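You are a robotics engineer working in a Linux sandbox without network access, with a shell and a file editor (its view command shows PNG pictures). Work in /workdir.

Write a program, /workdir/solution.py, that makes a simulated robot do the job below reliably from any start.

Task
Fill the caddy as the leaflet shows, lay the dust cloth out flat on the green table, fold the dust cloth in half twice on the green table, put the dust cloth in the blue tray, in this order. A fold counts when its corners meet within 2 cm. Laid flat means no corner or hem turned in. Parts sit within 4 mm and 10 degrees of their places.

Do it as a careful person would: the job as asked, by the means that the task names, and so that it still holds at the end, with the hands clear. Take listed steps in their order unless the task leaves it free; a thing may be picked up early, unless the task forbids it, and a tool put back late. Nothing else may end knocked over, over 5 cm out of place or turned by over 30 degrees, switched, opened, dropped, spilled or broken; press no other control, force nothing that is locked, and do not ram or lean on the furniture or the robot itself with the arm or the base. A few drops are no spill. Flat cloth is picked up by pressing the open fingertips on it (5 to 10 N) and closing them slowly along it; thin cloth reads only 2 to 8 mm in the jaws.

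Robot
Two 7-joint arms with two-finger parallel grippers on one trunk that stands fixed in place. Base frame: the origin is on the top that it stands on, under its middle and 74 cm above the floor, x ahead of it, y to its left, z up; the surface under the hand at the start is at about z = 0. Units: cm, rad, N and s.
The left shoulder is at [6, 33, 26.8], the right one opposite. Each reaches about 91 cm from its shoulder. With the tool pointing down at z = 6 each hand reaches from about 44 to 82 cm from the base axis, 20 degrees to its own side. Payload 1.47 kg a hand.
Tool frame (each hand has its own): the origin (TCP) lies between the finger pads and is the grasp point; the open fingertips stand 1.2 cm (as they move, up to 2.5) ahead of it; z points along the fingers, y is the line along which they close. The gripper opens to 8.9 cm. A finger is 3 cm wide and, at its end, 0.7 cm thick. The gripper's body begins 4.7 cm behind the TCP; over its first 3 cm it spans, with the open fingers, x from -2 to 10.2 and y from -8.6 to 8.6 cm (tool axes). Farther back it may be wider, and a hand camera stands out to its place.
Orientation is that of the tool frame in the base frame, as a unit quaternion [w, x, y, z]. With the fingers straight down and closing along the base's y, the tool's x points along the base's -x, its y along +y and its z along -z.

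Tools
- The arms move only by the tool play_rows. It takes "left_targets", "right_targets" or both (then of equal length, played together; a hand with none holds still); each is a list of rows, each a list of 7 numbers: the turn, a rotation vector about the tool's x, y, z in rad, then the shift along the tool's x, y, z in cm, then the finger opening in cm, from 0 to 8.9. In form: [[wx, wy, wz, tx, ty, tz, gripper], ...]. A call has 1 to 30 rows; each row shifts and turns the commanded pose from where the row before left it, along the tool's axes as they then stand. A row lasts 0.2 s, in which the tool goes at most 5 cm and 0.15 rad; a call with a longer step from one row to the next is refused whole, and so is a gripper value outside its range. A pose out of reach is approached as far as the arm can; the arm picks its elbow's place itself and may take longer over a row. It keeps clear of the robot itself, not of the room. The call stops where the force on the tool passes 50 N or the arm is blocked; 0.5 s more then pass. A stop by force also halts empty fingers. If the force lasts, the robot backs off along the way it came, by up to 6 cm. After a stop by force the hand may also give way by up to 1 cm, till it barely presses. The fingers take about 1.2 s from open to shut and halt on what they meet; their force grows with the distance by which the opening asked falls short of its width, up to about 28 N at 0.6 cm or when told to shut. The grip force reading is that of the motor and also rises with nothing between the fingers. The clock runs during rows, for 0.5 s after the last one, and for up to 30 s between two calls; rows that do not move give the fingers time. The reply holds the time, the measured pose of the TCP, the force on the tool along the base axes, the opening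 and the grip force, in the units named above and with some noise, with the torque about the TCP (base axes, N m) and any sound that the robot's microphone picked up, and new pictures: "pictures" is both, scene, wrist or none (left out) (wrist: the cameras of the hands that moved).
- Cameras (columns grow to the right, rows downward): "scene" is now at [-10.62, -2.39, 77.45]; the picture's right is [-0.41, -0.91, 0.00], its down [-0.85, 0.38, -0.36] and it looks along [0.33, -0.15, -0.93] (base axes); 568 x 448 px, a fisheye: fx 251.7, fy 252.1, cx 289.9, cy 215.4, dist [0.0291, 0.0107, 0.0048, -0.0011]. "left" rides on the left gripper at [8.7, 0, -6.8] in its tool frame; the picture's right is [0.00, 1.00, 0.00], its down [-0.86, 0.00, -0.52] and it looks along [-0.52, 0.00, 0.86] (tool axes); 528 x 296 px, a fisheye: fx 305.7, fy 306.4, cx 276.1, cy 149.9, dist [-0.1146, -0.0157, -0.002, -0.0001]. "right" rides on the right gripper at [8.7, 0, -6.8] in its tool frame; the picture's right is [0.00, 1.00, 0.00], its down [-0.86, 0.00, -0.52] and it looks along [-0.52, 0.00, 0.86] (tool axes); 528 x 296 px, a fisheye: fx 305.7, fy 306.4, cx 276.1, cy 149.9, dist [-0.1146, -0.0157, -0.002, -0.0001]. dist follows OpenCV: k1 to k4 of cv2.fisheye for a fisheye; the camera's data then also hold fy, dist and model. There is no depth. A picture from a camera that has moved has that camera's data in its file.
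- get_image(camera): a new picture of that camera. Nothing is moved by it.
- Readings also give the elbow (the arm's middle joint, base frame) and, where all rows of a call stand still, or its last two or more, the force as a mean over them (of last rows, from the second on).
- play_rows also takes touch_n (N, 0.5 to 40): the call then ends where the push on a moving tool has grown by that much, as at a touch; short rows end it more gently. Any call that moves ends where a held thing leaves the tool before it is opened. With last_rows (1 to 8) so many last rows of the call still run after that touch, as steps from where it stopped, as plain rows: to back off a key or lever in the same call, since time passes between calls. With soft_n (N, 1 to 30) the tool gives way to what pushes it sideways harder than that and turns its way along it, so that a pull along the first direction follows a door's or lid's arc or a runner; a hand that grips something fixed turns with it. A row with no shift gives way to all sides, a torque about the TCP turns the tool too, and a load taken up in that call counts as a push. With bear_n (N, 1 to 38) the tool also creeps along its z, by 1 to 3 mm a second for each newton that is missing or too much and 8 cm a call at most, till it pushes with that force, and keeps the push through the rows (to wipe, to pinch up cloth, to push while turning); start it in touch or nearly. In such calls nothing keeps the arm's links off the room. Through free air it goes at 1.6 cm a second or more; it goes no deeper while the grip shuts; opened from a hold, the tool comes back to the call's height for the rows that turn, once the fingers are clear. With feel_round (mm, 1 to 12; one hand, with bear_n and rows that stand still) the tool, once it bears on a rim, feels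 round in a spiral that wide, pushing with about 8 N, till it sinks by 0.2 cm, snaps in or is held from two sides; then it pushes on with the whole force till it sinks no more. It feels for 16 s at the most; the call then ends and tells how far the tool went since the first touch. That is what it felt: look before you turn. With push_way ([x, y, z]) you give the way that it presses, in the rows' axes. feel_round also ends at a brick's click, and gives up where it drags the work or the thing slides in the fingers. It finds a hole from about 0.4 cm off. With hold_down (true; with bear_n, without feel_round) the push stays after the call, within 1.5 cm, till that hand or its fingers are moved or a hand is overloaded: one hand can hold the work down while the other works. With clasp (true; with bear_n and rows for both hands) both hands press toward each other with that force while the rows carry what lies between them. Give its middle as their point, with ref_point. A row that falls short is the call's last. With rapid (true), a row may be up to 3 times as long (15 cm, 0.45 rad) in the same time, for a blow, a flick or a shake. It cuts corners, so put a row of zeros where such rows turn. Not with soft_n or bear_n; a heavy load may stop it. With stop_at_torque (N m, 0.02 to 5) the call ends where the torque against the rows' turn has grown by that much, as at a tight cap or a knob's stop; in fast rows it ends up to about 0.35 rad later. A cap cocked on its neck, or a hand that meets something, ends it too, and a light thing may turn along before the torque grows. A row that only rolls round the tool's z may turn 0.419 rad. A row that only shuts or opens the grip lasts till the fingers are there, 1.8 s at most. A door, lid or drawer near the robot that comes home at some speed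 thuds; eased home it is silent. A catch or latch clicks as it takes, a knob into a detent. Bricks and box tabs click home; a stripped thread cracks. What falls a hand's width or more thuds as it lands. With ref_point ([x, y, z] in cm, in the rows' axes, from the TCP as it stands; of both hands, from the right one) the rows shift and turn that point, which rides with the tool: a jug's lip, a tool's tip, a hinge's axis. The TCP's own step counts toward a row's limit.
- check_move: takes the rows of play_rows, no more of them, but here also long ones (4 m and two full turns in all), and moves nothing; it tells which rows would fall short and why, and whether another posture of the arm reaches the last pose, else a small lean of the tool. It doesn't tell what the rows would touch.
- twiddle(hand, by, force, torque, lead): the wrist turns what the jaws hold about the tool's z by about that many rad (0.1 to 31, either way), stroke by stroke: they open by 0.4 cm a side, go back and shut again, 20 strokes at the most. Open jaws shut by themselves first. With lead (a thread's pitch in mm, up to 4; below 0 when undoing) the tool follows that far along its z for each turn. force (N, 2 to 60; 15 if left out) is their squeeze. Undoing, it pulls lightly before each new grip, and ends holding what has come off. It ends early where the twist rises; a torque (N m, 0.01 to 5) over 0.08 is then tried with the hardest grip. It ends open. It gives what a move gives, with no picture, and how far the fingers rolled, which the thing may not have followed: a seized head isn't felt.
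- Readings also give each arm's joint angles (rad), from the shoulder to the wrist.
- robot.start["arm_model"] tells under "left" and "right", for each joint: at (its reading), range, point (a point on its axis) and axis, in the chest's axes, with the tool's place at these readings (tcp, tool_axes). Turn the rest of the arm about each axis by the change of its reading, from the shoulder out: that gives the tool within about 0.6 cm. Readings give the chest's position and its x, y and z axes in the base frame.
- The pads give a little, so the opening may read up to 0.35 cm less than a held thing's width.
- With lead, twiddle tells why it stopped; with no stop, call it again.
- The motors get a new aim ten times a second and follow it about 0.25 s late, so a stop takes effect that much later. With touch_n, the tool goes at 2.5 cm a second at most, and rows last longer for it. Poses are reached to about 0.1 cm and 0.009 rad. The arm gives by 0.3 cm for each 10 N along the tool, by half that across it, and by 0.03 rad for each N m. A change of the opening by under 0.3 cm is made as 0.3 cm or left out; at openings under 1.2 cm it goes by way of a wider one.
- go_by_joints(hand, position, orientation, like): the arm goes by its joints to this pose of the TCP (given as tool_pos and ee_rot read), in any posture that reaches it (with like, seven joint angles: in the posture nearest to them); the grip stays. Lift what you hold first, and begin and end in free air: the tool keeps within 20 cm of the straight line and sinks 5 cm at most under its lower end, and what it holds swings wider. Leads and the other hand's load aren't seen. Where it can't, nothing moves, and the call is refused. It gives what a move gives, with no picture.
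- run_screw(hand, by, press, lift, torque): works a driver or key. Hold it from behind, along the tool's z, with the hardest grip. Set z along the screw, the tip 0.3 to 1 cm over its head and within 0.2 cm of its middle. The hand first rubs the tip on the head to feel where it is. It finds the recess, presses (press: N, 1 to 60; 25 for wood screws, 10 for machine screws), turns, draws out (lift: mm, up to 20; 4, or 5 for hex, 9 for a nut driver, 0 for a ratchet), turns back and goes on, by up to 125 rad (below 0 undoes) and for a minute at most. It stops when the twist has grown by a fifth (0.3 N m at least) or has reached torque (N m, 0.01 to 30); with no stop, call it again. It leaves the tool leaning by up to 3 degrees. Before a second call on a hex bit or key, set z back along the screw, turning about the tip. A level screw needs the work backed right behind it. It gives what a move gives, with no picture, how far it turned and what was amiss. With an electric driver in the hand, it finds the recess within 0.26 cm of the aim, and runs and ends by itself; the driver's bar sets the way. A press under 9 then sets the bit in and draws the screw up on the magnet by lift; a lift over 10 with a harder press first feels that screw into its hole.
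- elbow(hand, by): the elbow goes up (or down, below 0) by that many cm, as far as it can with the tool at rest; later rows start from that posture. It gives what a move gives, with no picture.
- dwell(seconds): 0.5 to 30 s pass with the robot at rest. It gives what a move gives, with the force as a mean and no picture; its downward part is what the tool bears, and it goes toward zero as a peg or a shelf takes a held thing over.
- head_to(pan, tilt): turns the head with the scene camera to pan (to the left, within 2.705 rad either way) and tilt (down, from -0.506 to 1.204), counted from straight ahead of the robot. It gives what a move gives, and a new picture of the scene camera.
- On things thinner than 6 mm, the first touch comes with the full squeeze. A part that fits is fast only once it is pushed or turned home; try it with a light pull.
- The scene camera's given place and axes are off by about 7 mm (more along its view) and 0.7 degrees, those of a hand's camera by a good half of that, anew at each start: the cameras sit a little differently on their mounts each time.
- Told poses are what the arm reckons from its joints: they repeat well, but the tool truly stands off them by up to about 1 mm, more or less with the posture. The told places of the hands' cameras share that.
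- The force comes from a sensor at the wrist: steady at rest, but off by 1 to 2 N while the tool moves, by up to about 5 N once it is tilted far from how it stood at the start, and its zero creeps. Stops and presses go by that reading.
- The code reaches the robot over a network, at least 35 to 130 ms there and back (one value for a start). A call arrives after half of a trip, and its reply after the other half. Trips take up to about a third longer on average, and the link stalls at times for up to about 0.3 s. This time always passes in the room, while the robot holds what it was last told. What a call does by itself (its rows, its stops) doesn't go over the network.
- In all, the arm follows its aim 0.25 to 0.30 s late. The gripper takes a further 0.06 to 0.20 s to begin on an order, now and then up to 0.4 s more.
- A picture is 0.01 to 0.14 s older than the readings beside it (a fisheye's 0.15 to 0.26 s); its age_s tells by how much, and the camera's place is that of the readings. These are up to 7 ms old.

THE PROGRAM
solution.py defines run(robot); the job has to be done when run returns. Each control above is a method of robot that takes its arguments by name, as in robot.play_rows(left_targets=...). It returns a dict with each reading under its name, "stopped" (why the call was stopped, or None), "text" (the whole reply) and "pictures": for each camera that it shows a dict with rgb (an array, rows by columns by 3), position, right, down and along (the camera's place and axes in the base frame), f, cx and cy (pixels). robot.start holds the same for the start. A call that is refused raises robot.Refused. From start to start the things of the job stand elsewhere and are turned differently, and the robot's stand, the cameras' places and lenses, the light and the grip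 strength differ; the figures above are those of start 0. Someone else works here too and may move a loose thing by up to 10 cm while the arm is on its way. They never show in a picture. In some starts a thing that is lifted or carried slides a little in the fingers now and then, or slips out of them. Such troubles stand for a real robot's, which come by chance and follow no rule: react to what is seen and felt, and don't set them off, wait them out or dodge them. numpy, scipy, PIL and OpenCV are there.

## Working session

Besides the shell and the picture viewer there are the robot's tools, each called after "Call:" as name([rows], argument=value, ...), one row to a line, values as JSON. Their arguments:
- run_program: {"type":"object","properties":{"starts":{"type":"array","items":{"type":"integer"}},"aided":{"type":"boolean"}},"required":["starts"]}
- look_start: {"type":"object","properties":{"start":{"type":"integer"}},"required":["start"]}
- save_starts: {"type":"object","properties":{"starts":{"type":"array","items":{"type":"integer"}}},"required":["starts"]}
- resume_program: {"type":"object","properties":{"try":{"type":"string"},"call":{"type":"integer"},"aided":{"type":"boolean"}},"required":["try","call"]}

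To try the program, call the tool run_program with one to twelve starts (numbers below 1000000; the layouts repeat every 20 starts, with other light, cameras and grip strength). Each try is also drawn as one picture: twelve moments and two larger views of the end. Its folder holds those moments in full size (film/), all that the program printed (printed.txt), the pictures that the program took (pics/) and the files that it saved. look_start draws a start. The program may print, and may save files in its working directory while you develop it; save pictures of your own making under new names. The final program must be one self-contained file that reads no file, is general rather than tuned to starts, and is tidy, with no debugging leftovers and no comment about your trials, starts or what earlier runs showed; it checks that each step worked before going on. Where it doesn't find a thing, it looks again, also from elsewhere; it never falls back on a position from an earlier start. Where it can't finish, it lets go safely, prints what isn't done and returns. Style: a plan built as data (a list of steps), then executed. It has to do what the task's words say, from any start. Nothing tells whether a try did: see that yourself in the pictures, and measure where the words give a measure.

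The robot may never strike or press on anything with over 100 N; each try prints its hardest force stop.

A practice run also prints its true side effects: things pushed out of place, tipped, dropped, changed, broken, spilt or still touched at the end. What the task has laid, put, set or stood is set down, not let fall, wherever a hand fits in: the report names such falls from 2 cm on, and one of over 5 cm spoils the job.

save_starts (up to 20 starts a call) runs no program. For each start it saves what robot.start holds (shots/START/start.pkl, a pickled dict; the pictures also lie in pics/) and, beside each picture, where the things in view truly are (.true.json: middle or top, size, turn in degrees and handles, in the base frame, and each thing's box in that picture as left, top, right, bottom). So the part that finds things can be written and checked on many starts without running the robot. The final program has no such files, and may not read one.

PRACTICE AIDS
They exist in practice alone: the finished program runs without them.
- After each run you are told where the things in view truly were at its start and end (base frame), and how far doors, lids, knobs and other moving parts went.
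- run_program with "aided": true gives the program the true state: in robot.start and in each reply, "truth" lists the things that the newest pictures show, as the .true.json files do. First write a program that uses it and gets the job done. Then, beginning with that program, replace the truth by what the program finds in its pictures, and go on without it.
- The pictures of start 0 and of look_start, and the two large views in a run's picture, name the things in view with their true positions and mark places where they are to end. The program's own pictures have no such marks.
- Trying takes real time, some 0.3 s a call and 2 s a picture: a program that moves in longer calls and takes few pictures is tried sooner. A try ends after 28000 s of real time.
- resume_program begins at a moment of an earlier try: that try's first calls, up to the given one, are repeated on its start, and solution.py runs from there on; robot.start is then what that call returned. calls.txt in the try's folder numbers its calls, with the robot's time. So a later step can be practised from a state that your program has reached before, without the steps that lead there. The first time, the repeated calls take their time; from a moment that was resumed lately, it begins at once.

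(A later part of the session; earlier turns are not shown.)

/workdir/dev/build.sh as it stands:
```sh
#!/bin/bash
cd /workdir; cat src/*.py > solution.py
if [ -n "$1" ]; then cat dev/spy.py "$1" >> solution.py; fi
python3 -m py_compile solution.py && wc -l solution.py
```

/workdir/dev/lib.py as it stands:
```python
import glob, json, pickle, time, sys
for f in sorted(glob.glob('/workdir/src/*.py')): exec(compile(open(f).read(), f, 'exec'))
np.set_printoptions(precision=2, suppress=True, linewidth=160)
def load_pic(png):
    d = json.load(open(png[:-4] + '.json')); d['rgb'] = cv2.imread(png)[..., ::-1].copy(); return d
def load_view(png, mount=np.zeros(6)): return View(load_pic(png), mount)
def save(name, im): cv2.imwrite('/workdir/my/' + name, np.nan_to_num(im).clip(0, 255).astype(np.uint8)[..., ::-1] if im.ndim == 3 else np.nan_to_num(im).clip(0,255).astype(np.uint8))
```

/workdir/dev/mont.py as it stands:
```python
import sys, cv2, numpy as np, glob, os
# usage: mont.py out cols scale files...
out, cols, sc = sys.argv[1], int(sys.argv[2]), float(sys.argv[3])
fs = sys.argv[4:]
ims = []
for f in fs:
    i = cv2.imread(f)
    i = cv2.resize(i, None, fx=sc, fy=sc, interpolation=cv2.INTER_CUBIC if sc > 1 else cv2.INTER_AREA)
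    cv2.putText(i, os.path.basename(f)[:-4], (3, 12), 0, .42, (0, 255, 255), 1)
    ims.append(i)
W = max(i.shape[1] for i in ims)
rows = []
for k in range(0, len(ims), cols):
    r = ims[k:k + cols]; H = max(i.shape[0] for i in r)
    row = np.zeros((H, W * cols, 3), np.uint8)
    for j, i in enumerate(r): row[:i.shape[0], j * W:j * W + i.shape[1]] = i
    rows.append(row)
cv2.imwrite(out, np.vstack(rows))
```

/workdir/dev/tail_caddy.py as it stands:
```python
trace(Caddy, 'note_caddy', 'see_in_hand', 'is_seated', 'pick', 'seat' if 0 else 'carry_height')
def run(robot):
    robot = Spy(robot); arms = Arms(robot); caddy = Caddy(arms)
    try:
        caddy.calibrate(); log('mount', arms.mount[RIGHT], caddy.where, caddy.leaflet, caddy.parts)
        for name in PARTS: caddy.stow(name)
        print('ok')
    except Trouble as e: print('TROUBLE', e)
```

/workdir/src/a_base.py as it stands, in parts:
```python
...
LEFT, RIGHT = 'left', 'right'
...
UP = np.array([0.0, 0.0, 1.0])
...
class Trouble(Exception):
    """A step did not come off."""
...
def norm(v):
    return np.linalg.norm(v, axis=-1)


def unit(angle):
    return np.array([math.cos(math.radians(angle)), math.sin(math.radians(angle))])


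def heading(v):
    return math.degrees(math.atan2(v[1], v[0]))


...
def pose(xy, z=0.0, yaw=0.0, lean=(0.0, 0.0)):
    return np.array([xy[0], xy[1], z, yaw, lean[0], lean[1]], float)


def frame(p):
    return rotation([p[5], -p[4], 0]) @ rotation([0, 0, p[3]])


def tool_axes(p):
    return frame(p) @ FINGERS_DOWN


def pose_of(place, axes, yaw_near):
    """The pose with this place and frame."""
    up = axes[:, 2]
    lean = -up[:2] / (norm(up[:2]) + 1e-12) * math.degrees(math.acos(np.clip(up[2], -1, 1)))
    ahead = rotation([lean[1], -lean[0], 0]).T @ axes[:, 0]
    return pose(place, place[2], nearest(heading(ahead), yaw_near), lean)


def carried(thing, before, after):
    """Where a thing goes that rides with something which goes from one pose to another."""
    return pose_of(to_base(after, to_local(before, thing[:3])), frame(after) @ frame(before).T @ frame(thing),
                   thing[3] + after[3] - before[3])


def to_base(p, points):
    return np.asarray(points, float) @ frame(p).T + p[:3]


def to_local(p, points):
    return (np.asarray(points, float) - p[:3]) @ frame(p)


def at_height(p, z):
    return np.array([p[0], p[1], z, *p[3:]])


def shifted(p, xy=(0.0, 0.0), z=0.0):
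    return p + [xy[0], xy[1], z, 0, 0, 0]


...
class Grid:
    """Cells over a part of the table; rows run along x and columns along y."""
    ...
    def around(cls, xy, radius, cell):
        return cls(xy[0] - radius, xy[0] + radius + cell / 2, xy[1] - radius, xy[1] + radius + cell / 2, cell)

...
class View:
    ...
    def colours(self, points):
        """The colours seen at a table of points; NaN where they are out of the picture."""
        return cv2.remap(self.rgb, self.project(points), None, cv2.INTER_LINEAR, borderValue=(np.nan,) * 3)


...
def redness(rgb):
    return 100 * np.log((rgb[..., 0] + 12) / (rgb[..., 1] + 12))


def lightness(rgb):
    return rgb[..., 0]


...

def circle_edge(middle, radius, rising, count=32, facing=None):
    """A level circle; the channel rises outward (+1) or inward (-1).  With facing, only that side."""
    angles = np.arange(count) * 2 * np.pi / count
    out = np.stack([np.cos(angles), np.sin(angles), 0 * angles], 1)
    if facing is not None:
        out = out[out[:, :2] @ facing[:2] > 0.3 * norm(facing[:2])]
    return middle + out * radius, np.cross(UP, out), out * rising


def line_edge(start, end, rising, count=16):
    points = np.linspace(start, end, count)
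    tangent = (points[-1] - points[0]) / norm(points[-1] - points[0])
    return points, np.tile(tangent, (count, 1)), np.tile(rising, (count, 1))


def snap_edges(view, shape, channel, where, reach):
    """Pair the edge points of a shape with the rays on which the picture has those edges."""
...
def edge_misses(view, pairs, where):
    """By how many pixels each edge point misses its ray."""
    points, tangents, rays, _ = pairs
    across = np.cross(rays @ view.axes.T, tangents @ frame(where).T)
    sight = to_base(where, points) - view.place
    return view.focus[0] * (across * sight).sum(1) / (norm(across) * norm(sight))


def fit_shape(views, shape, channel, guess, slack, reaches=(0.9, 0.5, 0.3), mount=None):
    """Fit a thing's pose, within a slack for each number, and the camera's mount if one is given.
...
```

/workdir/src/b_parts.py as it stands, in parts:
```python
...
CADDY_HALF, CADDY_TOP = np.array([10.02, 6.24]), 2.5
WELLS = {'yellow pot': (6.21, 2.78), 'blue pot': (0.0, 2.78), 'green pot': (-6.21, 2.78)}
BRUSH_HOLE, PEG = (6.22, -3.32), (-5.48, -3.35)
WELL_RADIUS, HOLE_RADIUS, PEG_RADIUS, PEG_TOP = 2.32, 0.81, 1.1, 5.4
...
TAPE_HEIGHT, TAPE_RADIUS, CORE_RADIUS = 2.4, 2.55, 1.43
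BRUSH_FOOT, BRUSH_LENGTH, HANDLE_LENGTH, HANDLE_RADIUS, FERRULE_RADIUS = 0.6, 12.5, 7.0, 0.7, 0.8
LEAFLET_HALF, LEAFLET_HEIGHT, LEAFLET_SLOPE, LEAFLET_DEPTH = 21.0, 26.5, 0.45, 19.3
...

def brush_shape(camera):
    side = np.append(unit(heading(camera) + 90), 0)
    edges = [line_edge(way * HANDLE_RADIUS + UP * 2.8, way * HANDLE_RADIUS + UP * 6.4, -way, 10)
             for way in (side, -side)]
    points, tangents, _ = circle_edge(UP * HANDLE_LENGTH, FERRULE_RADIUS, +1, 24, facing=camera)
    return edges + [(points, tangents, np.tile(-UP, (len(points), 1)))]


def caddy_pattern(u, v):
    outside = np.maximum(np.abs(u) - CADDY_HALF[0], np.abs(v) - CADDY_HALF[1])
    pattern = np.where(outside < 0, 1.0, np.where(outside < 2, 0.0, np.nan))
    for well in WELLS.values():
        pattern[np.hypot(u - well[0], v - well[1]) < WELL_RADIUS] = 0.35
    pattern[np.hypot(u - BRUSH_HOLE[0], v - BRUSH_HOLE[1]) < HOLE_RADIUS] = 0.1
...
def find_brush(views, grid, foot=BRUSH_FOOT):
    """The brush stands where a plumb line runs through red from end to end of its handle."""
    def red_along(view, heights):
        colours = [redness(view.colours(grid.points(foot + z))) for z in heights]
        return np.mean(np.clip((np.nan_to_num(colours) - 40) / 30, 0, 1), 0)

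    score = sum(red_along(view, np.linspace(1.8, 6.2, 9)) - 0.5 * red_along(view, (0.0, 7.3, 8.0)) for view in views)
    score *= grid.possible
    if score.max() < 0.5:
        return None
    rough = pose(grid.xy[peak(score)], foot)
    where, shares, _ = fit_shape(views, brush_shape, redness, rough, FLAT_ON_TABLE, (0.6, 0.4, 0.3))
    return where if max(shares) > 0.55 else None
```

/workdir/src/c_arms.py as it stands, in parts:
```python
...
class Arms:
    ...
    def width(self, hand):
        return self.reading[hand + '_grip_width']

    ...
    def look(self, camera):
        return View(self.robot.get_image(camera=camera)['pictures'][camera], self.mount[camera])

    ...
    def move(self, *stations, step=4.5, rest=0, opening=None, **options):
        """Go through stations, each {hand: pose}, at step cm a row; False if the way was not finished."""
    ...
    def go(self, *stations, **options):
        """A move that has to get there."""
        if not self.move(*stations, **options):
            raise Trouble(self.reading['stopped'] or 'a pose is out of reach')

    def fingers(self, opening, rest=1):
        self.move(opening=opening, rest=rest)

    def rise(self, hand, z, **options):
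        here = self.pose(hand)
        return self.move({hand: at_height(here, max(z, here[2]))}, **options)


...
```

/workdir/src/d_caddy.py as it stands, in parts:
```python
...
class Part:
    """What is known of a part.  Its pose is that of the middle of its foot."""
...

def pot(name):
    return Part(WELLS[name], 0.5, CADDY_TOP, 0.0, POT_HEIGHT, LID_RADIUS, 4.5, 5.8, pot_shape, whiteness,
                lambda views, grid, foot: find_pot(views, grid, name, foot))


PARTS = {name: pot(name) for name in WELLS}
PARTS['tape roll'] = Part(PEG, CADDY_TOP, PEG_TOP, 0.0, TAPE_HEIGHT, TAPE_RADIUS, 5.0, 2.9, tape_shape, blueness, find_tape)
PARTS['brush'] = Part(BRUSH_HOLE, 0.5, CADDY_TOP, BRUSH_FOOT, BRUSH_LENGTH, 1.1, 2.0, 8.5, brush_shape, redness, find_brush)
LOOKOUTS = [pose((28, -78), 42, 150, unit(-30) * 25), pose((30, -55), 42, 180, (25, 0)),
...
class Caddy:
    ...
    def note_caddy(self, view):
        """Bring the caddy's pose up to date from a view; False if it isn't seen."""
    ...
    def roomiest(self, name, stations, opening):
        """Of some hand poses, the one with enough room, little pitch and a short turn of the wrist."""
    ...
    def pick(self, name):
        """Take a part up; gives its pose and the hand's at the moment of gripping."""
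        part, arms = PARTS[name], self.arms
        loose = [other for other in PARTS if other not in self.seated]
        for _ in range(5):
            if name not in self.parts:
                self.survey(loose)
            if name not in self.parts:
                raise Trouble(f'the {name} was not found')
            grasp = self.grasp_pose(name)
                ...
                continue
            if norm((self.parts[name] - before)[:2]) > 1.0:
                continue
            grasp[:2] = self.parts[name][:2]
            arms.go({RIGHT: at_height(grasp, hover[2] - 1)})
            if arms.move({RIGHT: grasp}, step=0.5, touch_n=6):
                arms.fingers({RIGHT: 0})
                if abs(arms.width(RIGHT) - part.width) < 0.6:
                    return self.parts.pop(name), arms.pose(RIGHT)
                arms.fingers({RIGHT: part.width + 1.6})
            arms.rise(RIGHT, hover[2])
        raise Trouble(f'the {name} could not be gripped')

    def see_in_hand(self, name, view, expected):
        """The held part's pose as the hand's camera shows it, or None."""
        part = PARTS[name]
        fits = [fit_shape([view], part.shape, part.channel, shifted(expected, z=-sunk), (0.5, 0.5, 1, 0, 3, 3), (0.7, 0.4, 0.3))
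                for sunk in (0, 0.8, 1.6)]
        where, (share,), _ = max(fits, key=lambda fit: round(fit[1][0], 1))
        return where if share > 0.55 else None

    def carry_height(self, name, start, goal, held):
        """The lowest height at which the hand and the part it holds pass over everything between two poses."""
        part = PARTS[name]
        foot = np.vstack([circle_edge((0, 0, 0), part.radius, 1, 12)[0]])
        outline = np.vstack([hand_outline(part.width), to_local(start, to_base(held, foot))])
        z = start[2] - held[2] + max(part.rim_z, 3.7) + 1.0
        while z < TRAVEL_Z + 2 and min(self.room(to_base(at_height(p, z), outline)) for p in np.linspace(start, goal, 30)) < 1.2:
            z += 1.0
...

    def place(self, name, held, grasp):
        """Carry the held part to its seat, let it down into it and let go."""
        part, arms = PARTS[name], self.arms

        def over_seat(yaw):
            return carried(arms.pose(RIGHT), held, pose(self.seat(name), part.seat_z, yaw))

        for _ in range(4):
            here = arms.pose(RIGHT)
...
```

Call:
run_program(starts=[0,16])

```text
start 0: the program ran to its end; ended at 152 s after 89 calls; force stops 0; side effects: none; picture: runs/013_start0/film.png
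truly, at the start (base frame, cm): touch-up caddy middle [26.6, -72.2, 2.7], turned 82.0 degrees; green paint sample middle [40.1, -74.8, 3.0], turned 171.0 degrees; blue paint sample middle [47.4, -73.0, 3.0], turned 150.0 degrees; yellow paint sample middle [26.9, -48.6, 3.0], turned 2.0 degrees; small tape roll middle [51.1, -54.1, 1.2], turned -79.0 degrees; round sash brush middle [46.0, -63.0, 6.9], turned 90.0 degrees; dust cloth middle [33.0, -25.5, 2.4], its own corners [[36.5, -13.3, 0.4], [27.0, -15.6, 1.7], [22.8, -23.0, 0.1], [36.8, -32.9, 0.1]], 22% lying open; green table top [24.0, -30.0, 0.0], turned 90.0 degrees; blue tray top [26.5, 8.8, 0.4], turned 116.0 degrees; leaflet middle [7.3, -74.4, 13.3], turned 89.0 degrees; blue tray middle [26.5, 8.8, 1.8], turned 116.0 degrees
truly, at the end (base frame, cm): touch-up caddy middle [26.6, -72.2, 2.7], turned 82.0 degrees; green paint sample middle [22.9, -78.0, 3.6], turned 160.0 degrees; blue paint sample middle [23.9, -71.7, 3.6], turned 90.0 degrees; yellow paint sample middle [24.6, -65.5, 3.6], turned -20.0 degrees; small tape roll middle [29.2, -78.2, 3.8], turned -21.0 degrees; round sash brush middle [41.2, -52.5, 0.9], turned 49.0 degrees; dust cloth middle [33.0, -25.5, 2.4], its own corners [[36.5, -13.3, 0.4], [27.0, -15.6, 1.7], [22.8, -23.0, 0.1], [36.8, -32.9, 0.1]], 22% lying open; green table top [24.0, -30.0, 0.0], turned 90.0 degrees; blue tray top [26.5, 8.8, 0.4], turned 116.0 degrees; leaflet middle [7.3, -74.4, 13.3], turned 89.0 degrees; blue tray middle [26.5, 8.8, 1.8], turned 116.0 degrees
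TROUBLE the brush does not sit in its place

start 16: the program ran to its end; ended at 150 s after 89 calls; force stops 0; side effects: none; picture: runs/013_start16/film.png
truly, at the start (base frame, cm): touch-up caddy middle [40.8, -41.4, 2.7], turned 172.0 degrees; green paint sample middle [35.4, -60.4, 3.0], turned -166.0 degrees; blue paint sample middle [17.2, -43.3, 3.0], turned -70.0 degrees; yellow paint sample middle [40.8, -71.7, 3.0], turned 167.0 degrees; small tape roll middle [22.9, -62.9, 1.2], turned 73.0 degrees; round sash brush middle [46.0, -53.0, 6.9], turned 90.0 degrees; dust cloth middle [27.6, -17.3, 2.3], its own corners [[34.5, -6.6, 0.2], [23.1, -8.9, 0.1], [20.9, -11.8, 0.1], [25.7, -27.4, 0.2]], 22% lying open; green table top [24.0, -20.0, 0.0], turned 90.0 degrees; blue tray top [25.4, 12.3, 0.4], turned 79.0 degrees; leaflet middle [5.2, -69.0, 13.3], turned 90.0 degrees; blue tray middle [25.4, 12.3, 1.8], turned 79.0 degrees
truly, at the end (base frame, cm): touch-up caddy middle [40.8, -41.4, 2.7], turned 172.0 degrees; green paint sample middle [46.5, -44.9, 3.6], turned -166.0 degrees; blue paint sample middle [40.3, -44.0, 3.6], turned -100.0 degrees; yellow paint sample middle [34.3, -43.3, 3.6], turned 167.0 degrees; small tape roll middle [46.7, -38.7, 3.8], turned 34.0 degrees; round sash brush middle [35.1, -37.2, 6.9], turned 87.0 degrees; dust cloth middle [27.6, -17.3, 2.3], its own corners [[34.5, -6.6, 0.2], [23.1, -8.9, 0.1], [20.9, -11.8, 0.1], [25.7, -27.4, 0.2]], 22% lying open; green table top [24.0, -20.0, 0.0], turned 90.0 degrees; blue tray top [25.4, 12.3, 0.4], turned 79.0 degrees; blue tray middle [25.4, 12.3, 1.8], turned 79.0 degrees; leaflet middle [5.2, -69.0, 13.3], turned 90.0 degrees
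TROUBLE the brush does not sit in its place
```

```bash
cd /workdir && cut -c1-230 runs/013_start0/log.txt | sed -n '12,32p;100,140p'; ls runs/013_start0/pics | grep png | tr '\n' ' '; python3 dev/mont.py my/a.png 3 1.0 $(ls runs/013_start0/pics/*right.png | tail -6) $(ls runs/013_start16/pics/*right.png | tail -3)
```

```text
12 calibrate t22 r[30.0, -72.5, 23.0, 255.2, 0.0, 0.2] F[0.1, 0.0, 0.0] w8.88 
13 calibrate>look PIC right
mount [-0.23  0.13 -0.27 -0.31  0.19  0.01] [ 26.57 -72.06   0.    81.42   0.     0.  ] [ 17.5 -74.5   0.   90.    0.    0. ] {'yellow pot': array([ 27.36, -48.55,   0.  ,   0.  ,   0.  ,   0.  ]), 'blue pot': array([ 47.57, -73.1
14 stow>pick t27 r[27.4, -48.6, 11.0, 143.5, -0.0, -0.1] F[0.0, 0.1, 0.0] w6.07 
15 stow>pick>look PIC right
   = note_caddy True
16 stow>pick t28 r[27.0, -48.6, 10.1, 144.1, -0.1, -0.2] F[0.0, 0.0, -0.2] w6.07 
17 stow>pick t30 r[27.0, -48.4, 5.7, 144.1, -0.0, -0.1] F[0.2, -0.2, 0.0] w6.07 
18 stow>pick>fingers t32 r[27.0, -48.4, 5.7, 144.3, 0.0, 0.1] F[0.1, -0.0, 0.3] w4.49 
   = pick yellow pot (([ 27.02, -48.5 ,   0.  ,   0.  ,   0.  ,   0.  ]), ([ 27.02, -48.41,   5.72, 144.25,   0.04,   0.11]))
   = carry_height yellow pot 10.42
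19 stow>place t33 r[27.0, -48.4, 10.4, 144.3, 0.0, 0.1] F[0.1, 0.1, -1.0] w4.49 
20 stow>place t35 r[24.8, -65.5, 10.4, 124.1, 0.1, -0.1] F[0.1, 0.1, -1.1] w4.49 
21 stow>place>look PIC right
   = see_in_hand yellow pot [ 24.89 -65.56   4.61 -20.2    0.35  -0.91]
   = note_caddy True
22 stow>place t37 r[24.7, -65.5, 8.8, 124.1, -0.3, 0.9] F[0.2, 0.1, -1.1] w4.49 
23 stow>place t38 r[24.8, -65.6, 8.9, 124.1, -0.3, 0.9] F[0.1, 0.0, -1.1] w4.49 
24 stow>place t41 r[24.7, -65.5, 6.4, 124.1, -0.3, 0.9] F[0.0, 0.0, 0.4] w4.49  the row's line, as far along as the tool got
25 stow>place>fingers t42 r[24.7, -65.5, 6.4, 124.1, -0.3, 0.9] F[-0.0, -0.1, 0.1] w5.45 
26 stow>place>rise t44 r[24.8, -65.4, 10.5, 124.1, -0.2, 0.9] F[0.2, -0.1, -0.1] w5.45 
73 stow>is_seated>look PIC right
   = note_caddy True
   = is_seated tape roll True
74 stow>pick t118 r[48.0, -64.6, 17.6, 143.0, 0.1, -0.1] F[-0.3, -0.3, -0.2] w3.56 
75 stow>pick>look PIC right
   = note_caddy True
76 stow>pick t119 r[45.7, -62.9, 16.6, 143.0, 0.1, -0.1] F[-0.1, -0.1, -0.3] w3.56 
77 stow>pick t122 r[45.8, -62.7, 9.1, 143.1, -0.4, 0.0] F[-0.2, 0.0, -0.2] w3.56 
78 stow>pick>fingers t124 r[45.8, -62.7, 9.1, 143.1, -0.4, 0.0] F[-0.1, -0.1, -0.2] w1.72 
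   = pick brush (([ 45.74, -62.82,   0.6 ,   0.  ,   0.  ,   0.  ]), ([ 45.81, -62.72,   9.08, 143.06,  -0.36,   0.  ]))
   = carry_height brush 13.18
79 stow>place t125 r[45.8, -62.8, 13.2, 143.1, -0.4, 0.0] F[-0.2, 0.0, -0.5] w1.72 
80 stow>place t127 r[30.7, -66.4, 13.2, 153.1, -0.4, 0.3] F[-0.1, -0.1, -0.4] w1.72 
81 stow>place>look PIC right
   = see_in_hand brush [ 30.28 -66.07   4.95  10.01  -3.64   2.31]
   = note_caddy True
82 stow>place t128 r[30.7, -66.4, 11.3, 153.2, 3.5, -2.0] F[-0.4, -0.3, -0.3] w1.72 
83 stow>place t130 r[30.7, -66.5, 11.3, 153.2, 3.3, -2.1] F[-0.4, -0.4, -0.4] w1.72 
84 stow>place t131 r[30.7, -66.4, 11.0, 153.0, 3.4, -2.1] F[-0.2, 0.1, 0.5] w1.72  the row's line, as far along as the tool got
85 stow>place t148 r[31.3, -66.4, 10.6, 153.7, 3.3, -2.3] F[-0.4, 0.3, 7.4] w1.68 
86 stow>place>fingers t150 r[31.3, -66.4, 10.6, 153.7, 3.3, -2.3] F[-0.2, -0.2, -0.2] w2.97 
87 stow>place>rise t151 r[31.2, -66.3, 16.5, 153.7, 3.3, -2.3] F[-0.3, -0.3, -0.1] w2.97 
88 stow>is_seated t152 r[34.0, -67.6, 18.0, 153.7, 3.3, -2.2] F[-0.4, -0.3, -0.1] w2.97 
89 stow>is_seated>look PIC right
   = note_caddy True
   = is_seated brush False
000_left.png 000_right.png 000_scene.png 004_right.png 006_right.png 009_right.png 012_right.png 014_right.png 017_right.png 019_right.png 027_right.png 035_right.png 038_right.png 045_right.png 054_right.png 057_right.png 064_right.png 073_right.png 076_right.png 084_right.png 092_right.png 095_right.png 102_right.png 111_right.png 
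```

View /workdir/my/a.png

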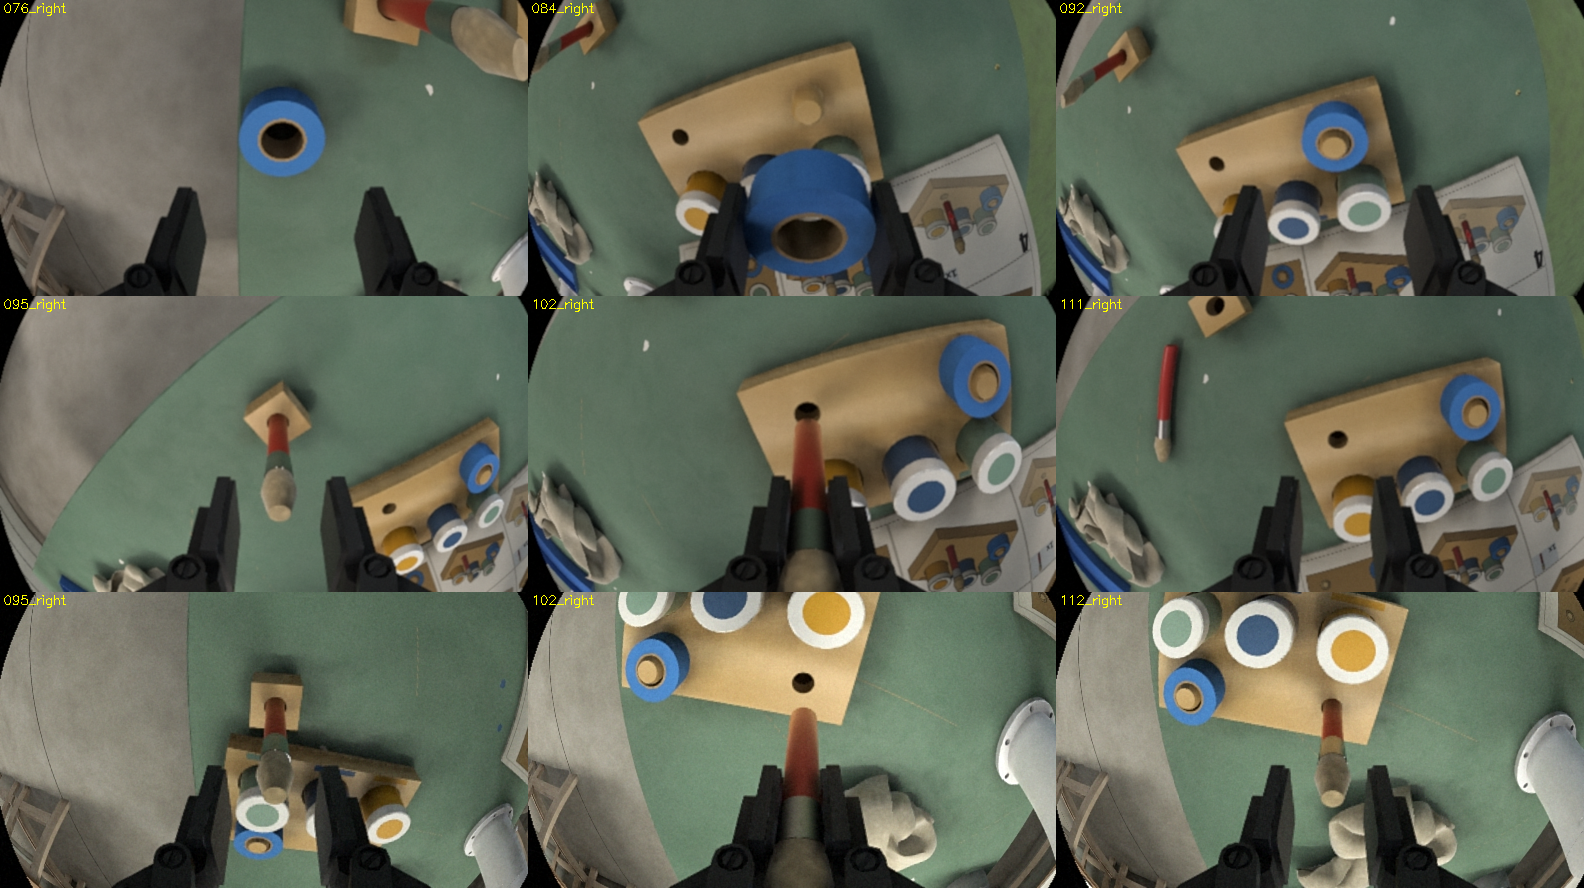

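```bash
cd /workdir && cat > dev/c5.py <<'EOF'
exec(open('dev/lib.py').read())
M=pickle.load(open('dev/mounts.pkl','rb'))
def side(v,w):
    cam=to_local(w,v.place); a=unit(heading(cam)+90)
    U,Z=np.meshgrid(np.arange(-2,2,.0125),np.arange(10,-2,-.0125))
    im=np.nan_to_num(v.colours(to_base(w,np.dstack([U*a[0],U*a[1],Z])))).astype(np.uint8)
    for i in range(0,320,40):
        for j in range(0,960,40): cv2.circle(im,(i,j),1,(255,0,255) if j!=800 else (0,255,255),-1)
    return im
# widths from standing views, triangulated axis
rows=[]
for s in M:
    T={t['name']:t for t in json.load(open(f'runs/012_start{s}/truth.json')) if 'centre' in t}
    off=M[s][:2]-T['touch-up caddy']['centre'][:2]
    w=pose(np.array(T['round sash brush']['centre'][:2])+off,.6)
    for n in ('018','020','022','010','013','015'):
        v=load_view(f'runs/012_start{s}/pics/{n}_right.png',M[s][3:]); cam=to_local(w,v.place)
        if norm(cam[:2])/cam[2]<.45 or norm(cam)>32: continue
        sd=np.append(unit(heading(cam)+90),0); zs=np.arange(2.5,6.6,.5); r=[]
        for z in zs:
            t=np.arange(-1.3,1.3,.01); p=redness(v.colours(to_base(w,(UP*z+sd*t[:,None])[None])))[0]
            g=gaussian_filter1d(p,6,order=1); r.append((t[g.argmin()]-t[g.argmax()])/2 if not np.isnan(p).any() else np.nan)
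        z=np.arange(5,9,.01); p=redness(v.colours(to_base(w,(UP*z[:,None]+np.append(unit(heading(cam)),0)*.8)[None])))[0]
        zf=z[gaussian_filter1d(p,6,order=1).argmin()] if not np.isnan(p).any() else np.nan
        rows.append(r+[zf,norm(cam[:2])/(cam[2]-7)])
rows=np.array(rows); print(np.nanmedian(rows,0)); k=np.argsort(rows[:,-1]); print(rows[k][:,-2:].T)
t=[]
for s,g,c,m in ((0,[45.81,-62.72,9.08,143.06,-.36,0],(45.96,-62.87),[-0.23,0.13,-0.27,-0.31,0.19,0.01]),):
    v=load_view(f'runs/013_start{s}/pics/102_right.png',np.array(m))
    t.append(side(v,carried(pose(c,.6),np.array(g),np.array([30.7,-66.4,13.2,153.1,-.4,.3]))))
    v=load_view(f'runs/013_start{s}/pics/095_right.png',np.array(m)); t.append(side(v,pose(c,.6)))
v=load_view('runs/013_start0/pics/111_right.png'); t.append(cv2.resize(v.rgb[40:175,90:135],(320,960),interpolation=cv2.INTER_CUBIC))
save('a.png',np.hstack(t))
EOF
python3 dev/c5.py; grep -n 'brush\|^7[4-9]\|^8' runs/013_start16/log.txt | cut -c1-200 | tail -22
```

```text
[0.67 0.63 0.64 0.65 0.67 0.68 0.68 0.68 0.7  7.43 0.84]
[[7.38  nan 7.41  nan  nan 7.44 7.46 7.55 7.45 7.53 7.43 7.36  nan  nan 7.32 7.55 7.29 7.35]
 [0.61 0.67 0.69 0.7  0.73 0.79 0.8  0.81 0.81 0.87 0.9  0.92 0.96 1.02 1.06 1.14 1.26 1.55]]
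8:8 calibrate t17 r[44.6, -41.0, 23.1, 105.1, -0.0, 0.2] F[0.0, 0.0, 0.1] w8.88 
14:mount [ 0.01  0.52 -0.1  -0.23  0.25 -0.03] [ 40.9  -41.27   0.   172.24   0.     0.  ] [ 15.5 -68.5   0.   90.    0.    0. ] {'yellow pot': array([ 41.55, -71.78,   0.  ,   0.  ,   0.  ,   0.  ]),
103:74 stow>pick t121 r[46.3, -54.9, 17.6, 94.6, -0.1, 0.2] F[-0.2, -0.3, -0.1] w3.59 
104:75 stow>pick>look PIC right
106:76 stow>pick t122 r[46.2, -52.6, 16.6, 95.0, 0.0, -0.3] F[-0.2, -0.2, -0.1] w3.59 
107:77 stow>pick t126 r[46.2, -52.6, 9.0, 94.6, -0.3, 0.2] F[-0.2, -0.1, 0.0] w3.59 
108:78 stow>pick>fingers t127 r[46.2, -52.6, 9.0, 94.6, -0.3, 0.2] F[-0.3, -0.2, 0.0] w1.73 
109:   = pick brush (([ 46.16, -52.62,   0.6 ,   0.  ,   0.  ,   0.  ]), ([ 46.18, -52.55,   9.02,  94.62,  -0.25,   0.23]))
110:   = carry_height brush 17.12
111:79 stow>place t129 r[46.2, -52.6, 17.2, 94.6, -0.2, 0.2] F[-0.2, -0.3, -0.4] w1.73 
112:80 stow>place t131 r[35.2, -37.0, 17.1, 94.6, -0.2, 0.2] F[-0.2, -0.2, -0.4] w1.73 
113:81 stow>place>look PIC right
114:   = see_in_hand brush [ 35.24 -37.68   9.18   0.    -1.18  -2.35]
116:82 stow>place t133 r[35.0, -36.8, 11.1, 94.6, 0.8, 2.7] F[-0.4, -0.2, -0.4] w1.73 
117:83 stow>place t134 r[34.9, -36.8, 11.1, 94.5, 1.4, 2.3] F[-0.3, -0.1, -0.3] w1.73 
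118:84 stow>place t135 r[35.0, -36.8, 11.0, 94.5, 1.4, 2.3] F[-0.3, -0.1, 0.2] w1.73  the row's line, as far along as the tool got
119:85 stow>place t146 r[35.2, -36.9, 8.8, 94.6, -0.1, 1.5] F[-1.5, -0.6, 6.7] w1.73 s; the commanded pose is now the measured one stopped in row 2 (right hand): it sank and bears again, or is held fr
120:86 stow>place>fingers t147 r[35.2, -36.9, 8.8, 94.6, -0.1, 1.6] F[-0.3, -0.2, 0.0] w3.0 
121:87 stow>place>rise t149 r[35.2, -36.8, 17.0, 94.6, -0.1, 1.5] F[-0.3, -0.2, -0.1] w3.0 
122:88 stow>is_seated t150 r[35.4, -39.8, 18.0, 94.5, -0.2, 1.6] F[-0.2, -0.1, 0.0] w3.0 
123:89 stow>is_seated>look PIC right
125:   = is_seated brush False
```

View /workdir/my/a.png

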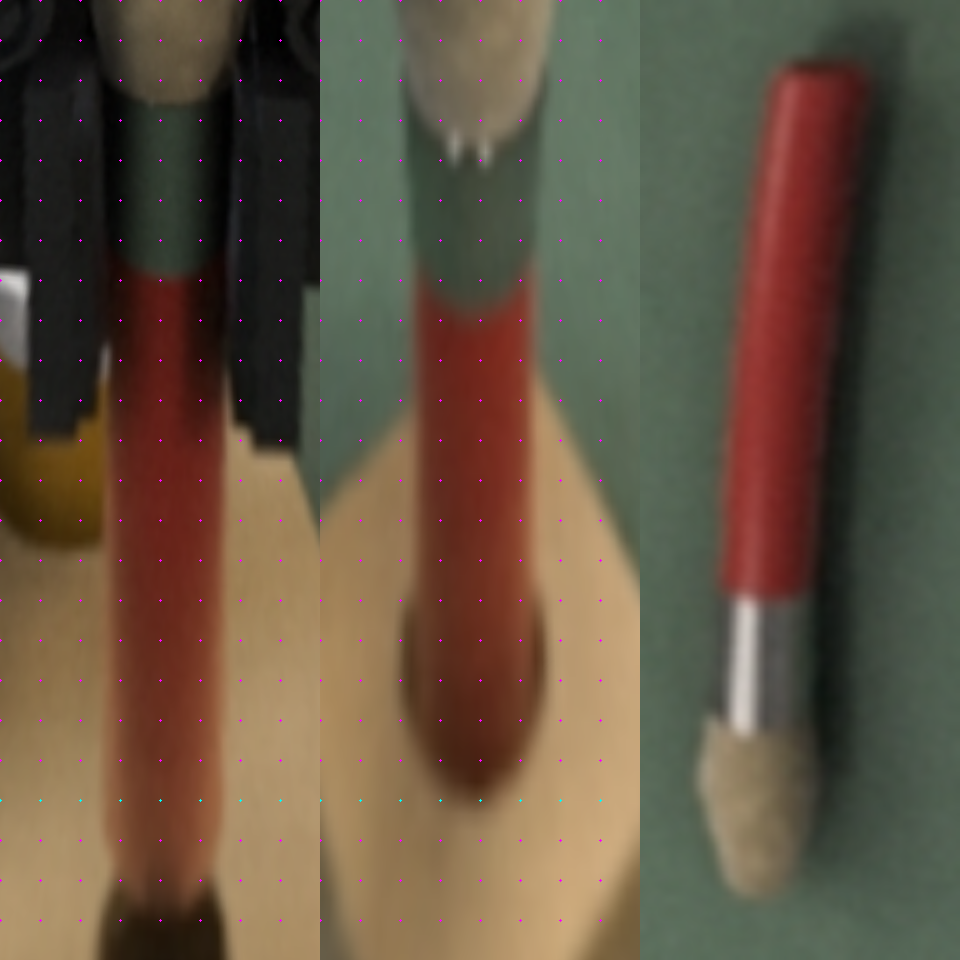

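```bash
cd /workdir && python3 - <<'EOF'
import re
b=open('src/b_parts.py').read()
b=b.replace("0.6, 12.5, 7.0, 0.7, 0.8","0.6, 12.5, 7.43, 0.7, 0.8")
b=re.sub(r'def brush_shape.*?\n\n\n','''def brush_shape(camera):
    side = np.append(unit(heading(camera) + 90), 0)
    edges = [line_edge(way * HANDLE_RADIUS + UP * 2.8, way * HANDLE_RADIUS + UP * 6.8, -way, 8) for way in (side, -side)]
    points, tangents, _ = circle_edge(UP * HANDLE_LENGTH, FERRULE_RADIUS, +1, 36, facing=camera, arc=50)
    return edges + [(points, tangents, np.tile(-UP, (len(points), 1)))]


def held_brush_shape(camera):
    points, tangents, _ = circle_edge((0, 0, 0), HANDLE_RADIUS, +1, 36, facing=camera, arc=50)
    return brush_shape(camera) + [(points, tangents, np.tile(UP, (len(points), 1)))]


''',b,count=1,flags=re.S)
b=b.replace("np.linspace(1.8, 6.2, 9)) - 0.5 * red_along(view, (0.0, 7.3, 8.0))","np.linspace(2.2, 6.2, 9)) - 0.5 * red_along(view, (-0.3, 7.6, 8.3))")
b=b.replace("(np.nan_to_num(colours) - 40) / 30","(np.nan_to_num(colours) - 35) / 25")
b=b.replace("fit_shape(views, brush_shape, redness,","fit_shape(views, brush_shape, deep_redness,")
open('src/b_parts.py','w').write(b)
a=open('src/a_base.py').read()
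a=a.replace("count=32, facing=None):","count=32, facing=None, arc=72):").replace("> 0.3 * norm(facing[:2])]","> math.cos(math.radians(arc)) * norm(facing[:2])]")
a=a.replace('''def lightness(rgb):''','''def deep_redness(rgb):
    return redness(rgb) - 0.5 * rgb[..., 1]


def lightness(rgb):''')
open('src/a_base.py','w').write(a)
EOF
cat > dev/c6.py <<'EOF'
exec(open('dev/lib.py').read())
def pivoted(shape,h): return lambda cam: [(p-UP*h,t,w) for p,t,w in shape(cam+UP*h)]
for s,g,c,m,hv,seat in ((0,[45.81,-62.72,9.08,143.06,-.36,0],(45.96,-62.87),[-0.23,0.13,-0.27,-0.31,0.19,0.01],[30.7,-66.4,13.2,153.1,-.4,.3],None),(16,[46.18,-52.55,9.02,94.62,-.25,.23],(46.08,-52.87),[0.01,0.52,-0.1,-0.23,0.25,-0.03],[35.2,-37.0,17.1,94.6,-.2,.2],(35.2,-37.1))):
    m=np.array(m)
    v=load_view(f'runs/013_start{s}/pics/095_right.png',m); w=find_brush([v],Grid.around(c,10,.3)); print('standing',w[:2]-c)
    v=load_view(f'runs/013_start{s}/pics/102_right.png',m)
    e=carried(w,np.array(g),np.array(hv)); eg=pose_of(to_base(e,UP*8.5),frame(e),e[3])
    f,sh,_=fit_shape([v],pivoted(held_brush_shape,8.5),deep_redness,eg,(.03,.03,1,0,3,3),(.7,.4,.3))
    print('hand',f-eg,sh,'foot',to_base(f,-UP*8.5)-e[:3])
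    print(edge_misses(v,snap_edges(v,held_brush_shape,deep_redness,e,.5),e))
    if seat: v=load_view(f'runs/013_start{s}/pics/112_right.png',m); print('seated',find_brush([v],Grid.around(seat,6,.2)))
M=pickle.load(open('dev/mounts.pkl','rb'))
for s in M:
    T={t['name']:t for t in json.load(open(f'runs/012_start{s}/truth.json')) if 'centre' in t}
    c=np.array(T['round sash brush']['centre'][:2])+M[s][:2]-T['touch-up caddy']['centre'][:2]
    o=[s]
    for ns in (('004','007'),('020',),('018',),('022',)):
        w=find_brush([load_view(f'runs/012_start{s}/pics/{n}_right.png',M[s][3:]) for n in ns],Grid.around(c,10,.3)); o.append(None if w is None else w[:2]-c)
    print(*o)
EOF
python3 dev/c6.py
```

```text
standing [ 0.  -0.1]
hand [-0.05  0.2  -0.12  0.    1.1  -0.2 ] [np.float64(0.7222222222222222)] foot [ 0.12  0.17 -0.12]
[-2.57 -2.8  -3.19 -3.65 -2.58 -3.14 -6.12 -5.25 -4.23 -5.28 -4.75 -4.65 -4.52 -4.78  0.02 -2.32 -1.77 -1.82  1.71  3.21  2.31  1.43  0.92  0.1  -0.59 -0.98
 -2.56  2.55 -2.51 -1.98]
standing [0.09 0.  ]
hand [ 0.18 -0.03  0.03  0.   -0.94  0.12] [np.float64(0.8333333333333334)] foot [ 0.04 -0.01  0.04]
[-2.09 -2.73 -2.67 -3.27 -2.72 -7.72 -5.67 -6.21 -1.02 -1.59 -1.7  -2.16 -3.96 -4.81 -6.26  0.43  4.16  2.36  1.65  1.02  0.53 -0.17 -0.65 -1.22 -1.99 -2.56
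  0.29 -0.01  0.5   0.26  0.28  0.3  -0.11 -0.29 -0.61 -0.42]
seated [ 35.16 -37.11   0.6    0.     0.     0.  ]
0 [ 0.13 -0.02] None [0.07 0.  ] [-0.01 -0.11]
1 [0.06 0.02] None [-0. -0.] None
3 [0.03 0.  ] [ 0.04 -0.01] [ 0.05 -0.  ] None
4 [-0.    0.08] [0.07 0.07] [ 0.13 -0.08] [-0.15 -0.08]
5 [-0.    0.06] None [-0.02  0.17] [0.1  0.04]
6 [ 0.06 -0.03] None None [-0.05 -0.14]
7 [-0.01  0.18] None None None
9 [-0.03 -0.07] None [ 0.08 -0.15] [ 0.02 -0.11]
14 [-0.05  0.07] None [-0.06  0.1 ] None
15 [-0.06  0.1 ] [ 0.01 -0.  ] [ 0.02 -0.07] [-0.06  0.01]
16 [-0.08  0.02] None [-0.09 -0.06] None
19 [ 0.08 -0.03] None [-0.07 -0.06] None
```

```bash
cd /workdir && python3 - <<'EOF'
import re
d=open('src/d_caddy.py').read()
d=d.replace("pot(name):\n    return Part(WELLS[name], 0.5,","pot(name):\n    return Part(WELLS[name], 0.6,")
d=d.replace("Part(PEG, CADDY_TOP, PEG_TOP,","Part(PEG, 2.55, PEG_TOP,")
d=d.replace("Part(BRUSH_HOLE, 0.5, CADDY_TOP, BRUSH_FOOT, BRUSH_LENGTH, 1.1, 2.0, 8.5, brush_shape, redness, find_brush)","Part(BRUSH_HOLE, 0.6, CADDY_TOP, BRUSH_FOOT, BRUSH_LENGTH, 1.1, 1.8, 8.5, held_brush_shape, deep_redness,\n                      find_brush)")
d=re.sub(r'    def see_in_hand.*?\n\n','''    def see_in_hand(self, name, view, expected):
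        """The held part's pose as the hand's camera shows it, or None.  It slides and swings about the grip."""
        part = PARTS[name]
        pivot = UP * min(part.grip_z, part.height)

        def shape(camera):
            return [(points - pivot, *rest) for points, *rest in part.shape(camera + pivot)]

        guess = np.concatenate([to_base(expected, pivot), expected[3:]])
        fits = [fit_shape([view], shape, part.channel, shifted(guess, z=-sunk), (0.1, 0.1, 1, 0, 1.5, 1.5), (0.7, 0.4, 0.3))
                for sunk in (0, 0.8, 1.6)]
        where, (share,), _ = max(fits, key=lambda fit: round(fit[1][0], 1))
        return np.concatenate([to_base(where, -pivot), where[3:]]) if share > 0.5 else None

''',d,count=1,flags=re.S)
d=d[:d.index("    def place(self")]+'''    def bring_over_seat(self, name, held):
        """Carry the held part to above its seat; gives its pose there."""
        part, arms = PARTS[name], self.arms
        for _ in range(4):
            here, seat = arms.pose(RIGHT), self.seat(name)
            goal = self.roomiest(name, [carried(here, held, pose(seat, part.seat_z, held[3] + turn))
                                        for turn in range(-360, 361, 10)], part.width + 1.0)
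            z = self.carry_height(name, here, goal, held)
            arms.go({RIGHT: at_height(here, z)}, step=2)
            arms.go({RIGHT: at_height(goal, z)}, step=3, rest=1)
            held = carried(held, here, arms.pose(RIGHT))
            view = arms.look(RIGHT)
            seen = self.see_in_hand(name, view, held)
            if seen is None and abs(arms.width(RIGHT) - part.width) > 0.6:
                raise Trouble(f'the {name} is not in the fingers')
            held = held if seen is None else seen
            if not self.note_caddy(view):
                here = arms.pose(RIGHT)
                arms.go({RIGHT: at_height(here, 30)}, rest=1)
                held = carried(held, here, arms.pose(RIGHT))
                self.note_caddy(arms.look(RIGHT))
            elif norm((self.seat(name) - seat)[:2]) < 1.0:
                return held
        raise Trouble('the caddy is not where it was')

    def let_in(self, name, held):
        """Let the held part down into its seat, feeling for it if need be; False if it stays on the rim."""
        part, arms = PARTS[name], self.arms
        goal = carried(arms.pose(RIGHT), held, pose(self.seat(name), part.seat_z, held[3]))
        rim = shifted(goal, z=part.rim_z - part.seat_z + 0.6)
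        arms.go({RIGHT: at_height(rim, arms.pose(RIGHT)[2])}, {RIGHT: rim}, step=1.5, rest=1)
        arms.go({RIGHT: rim})
        arms.move({RIGHT: goal}, step=0.2, touch_n=4)
        if arms.pose(RIGHT)[2] > goal[2] + 0.5:
            down = (tool_axes(arms.pose(RIGHT)).T @ -UP).tolist()
            arms.move(opening={RIGHT: 0}, rest=2, bear_n=7, feel_round=4, push_way=down)
        return arms.pose(RIGHT)[2] < goal[2] + 0.5

    def place(self, name, held):
        part, arms = PARTS[name], self.arms
        for _ in range(4):
            held = self.bring_over_seat(name, held)
            over = arms.pose(RIGHT)
            if self.let_in(name, held):
                arms.fingers({RIGHT: part.width + 1.0})
                arms.rise(RIGHT, part.seat_z + part.height + 4, step=2)
                return
            held = carried(held, over, arms.pose(RIGHT))
        raise Trouble(f'the {name} does not go into its place')

    def is_seated(self, name):
        part, arms = PARTS[name], self.arms
        for z, back in ((18, 3), (20, 6)):
            arms.rise(RIGHT, 18)
            here = arms.pose(RIGHT)
            arms.go({RIGHT: pose(self.seat(name)[:2] - unit(here[3]) * back, z, here[3], here[4:])}, rest=1)
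            view = arms.look(RIGHT)
            self.note_caddy(view)
            where = part.find([view], Grid.around(self.seat(name), 6, 0.2), part.seat_z)
            if where is not None and norm((where - self.seat(name))[:2]) < 0.4:
                return True
        return False

    def stow(self, name):
        """Put a part in its place, and start over if it slips on the way."""
        for _ in range(3):
            try:
                self.place(name, self.pick(name))
            except Trouble:
                if self.arms.width(RIGHT) > 1 and self.arms.opening[RIGHT] == 0:
                    raise
                self.arms.rise(RIGHT, 18)
            if self.is_seated(name):
                self.seated.add(name)
                self.parts[name] = self.seat(name)
                return
        raise Trouble(f'the {name} does not sit in its place')

'''
d=d.replace("return self.parts.pop(name), arms.pose(RIGHT)","return self.parts.pop(name)").replace("gives its pose and the hand's at the moment of gripping.","gives its pose at the moment of gripping.")
open('src/d_caddy.py','w').write(d)
EOF
sed -i "s/trace(Caddy.*/trace(Caddy, 'see_in_hand', 'is_seated', 'pick', 'let_in')/" dev/tail_caddy.py; dev/build.sh dev/tail_caddy.py
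```

```text
829 solution.py
```

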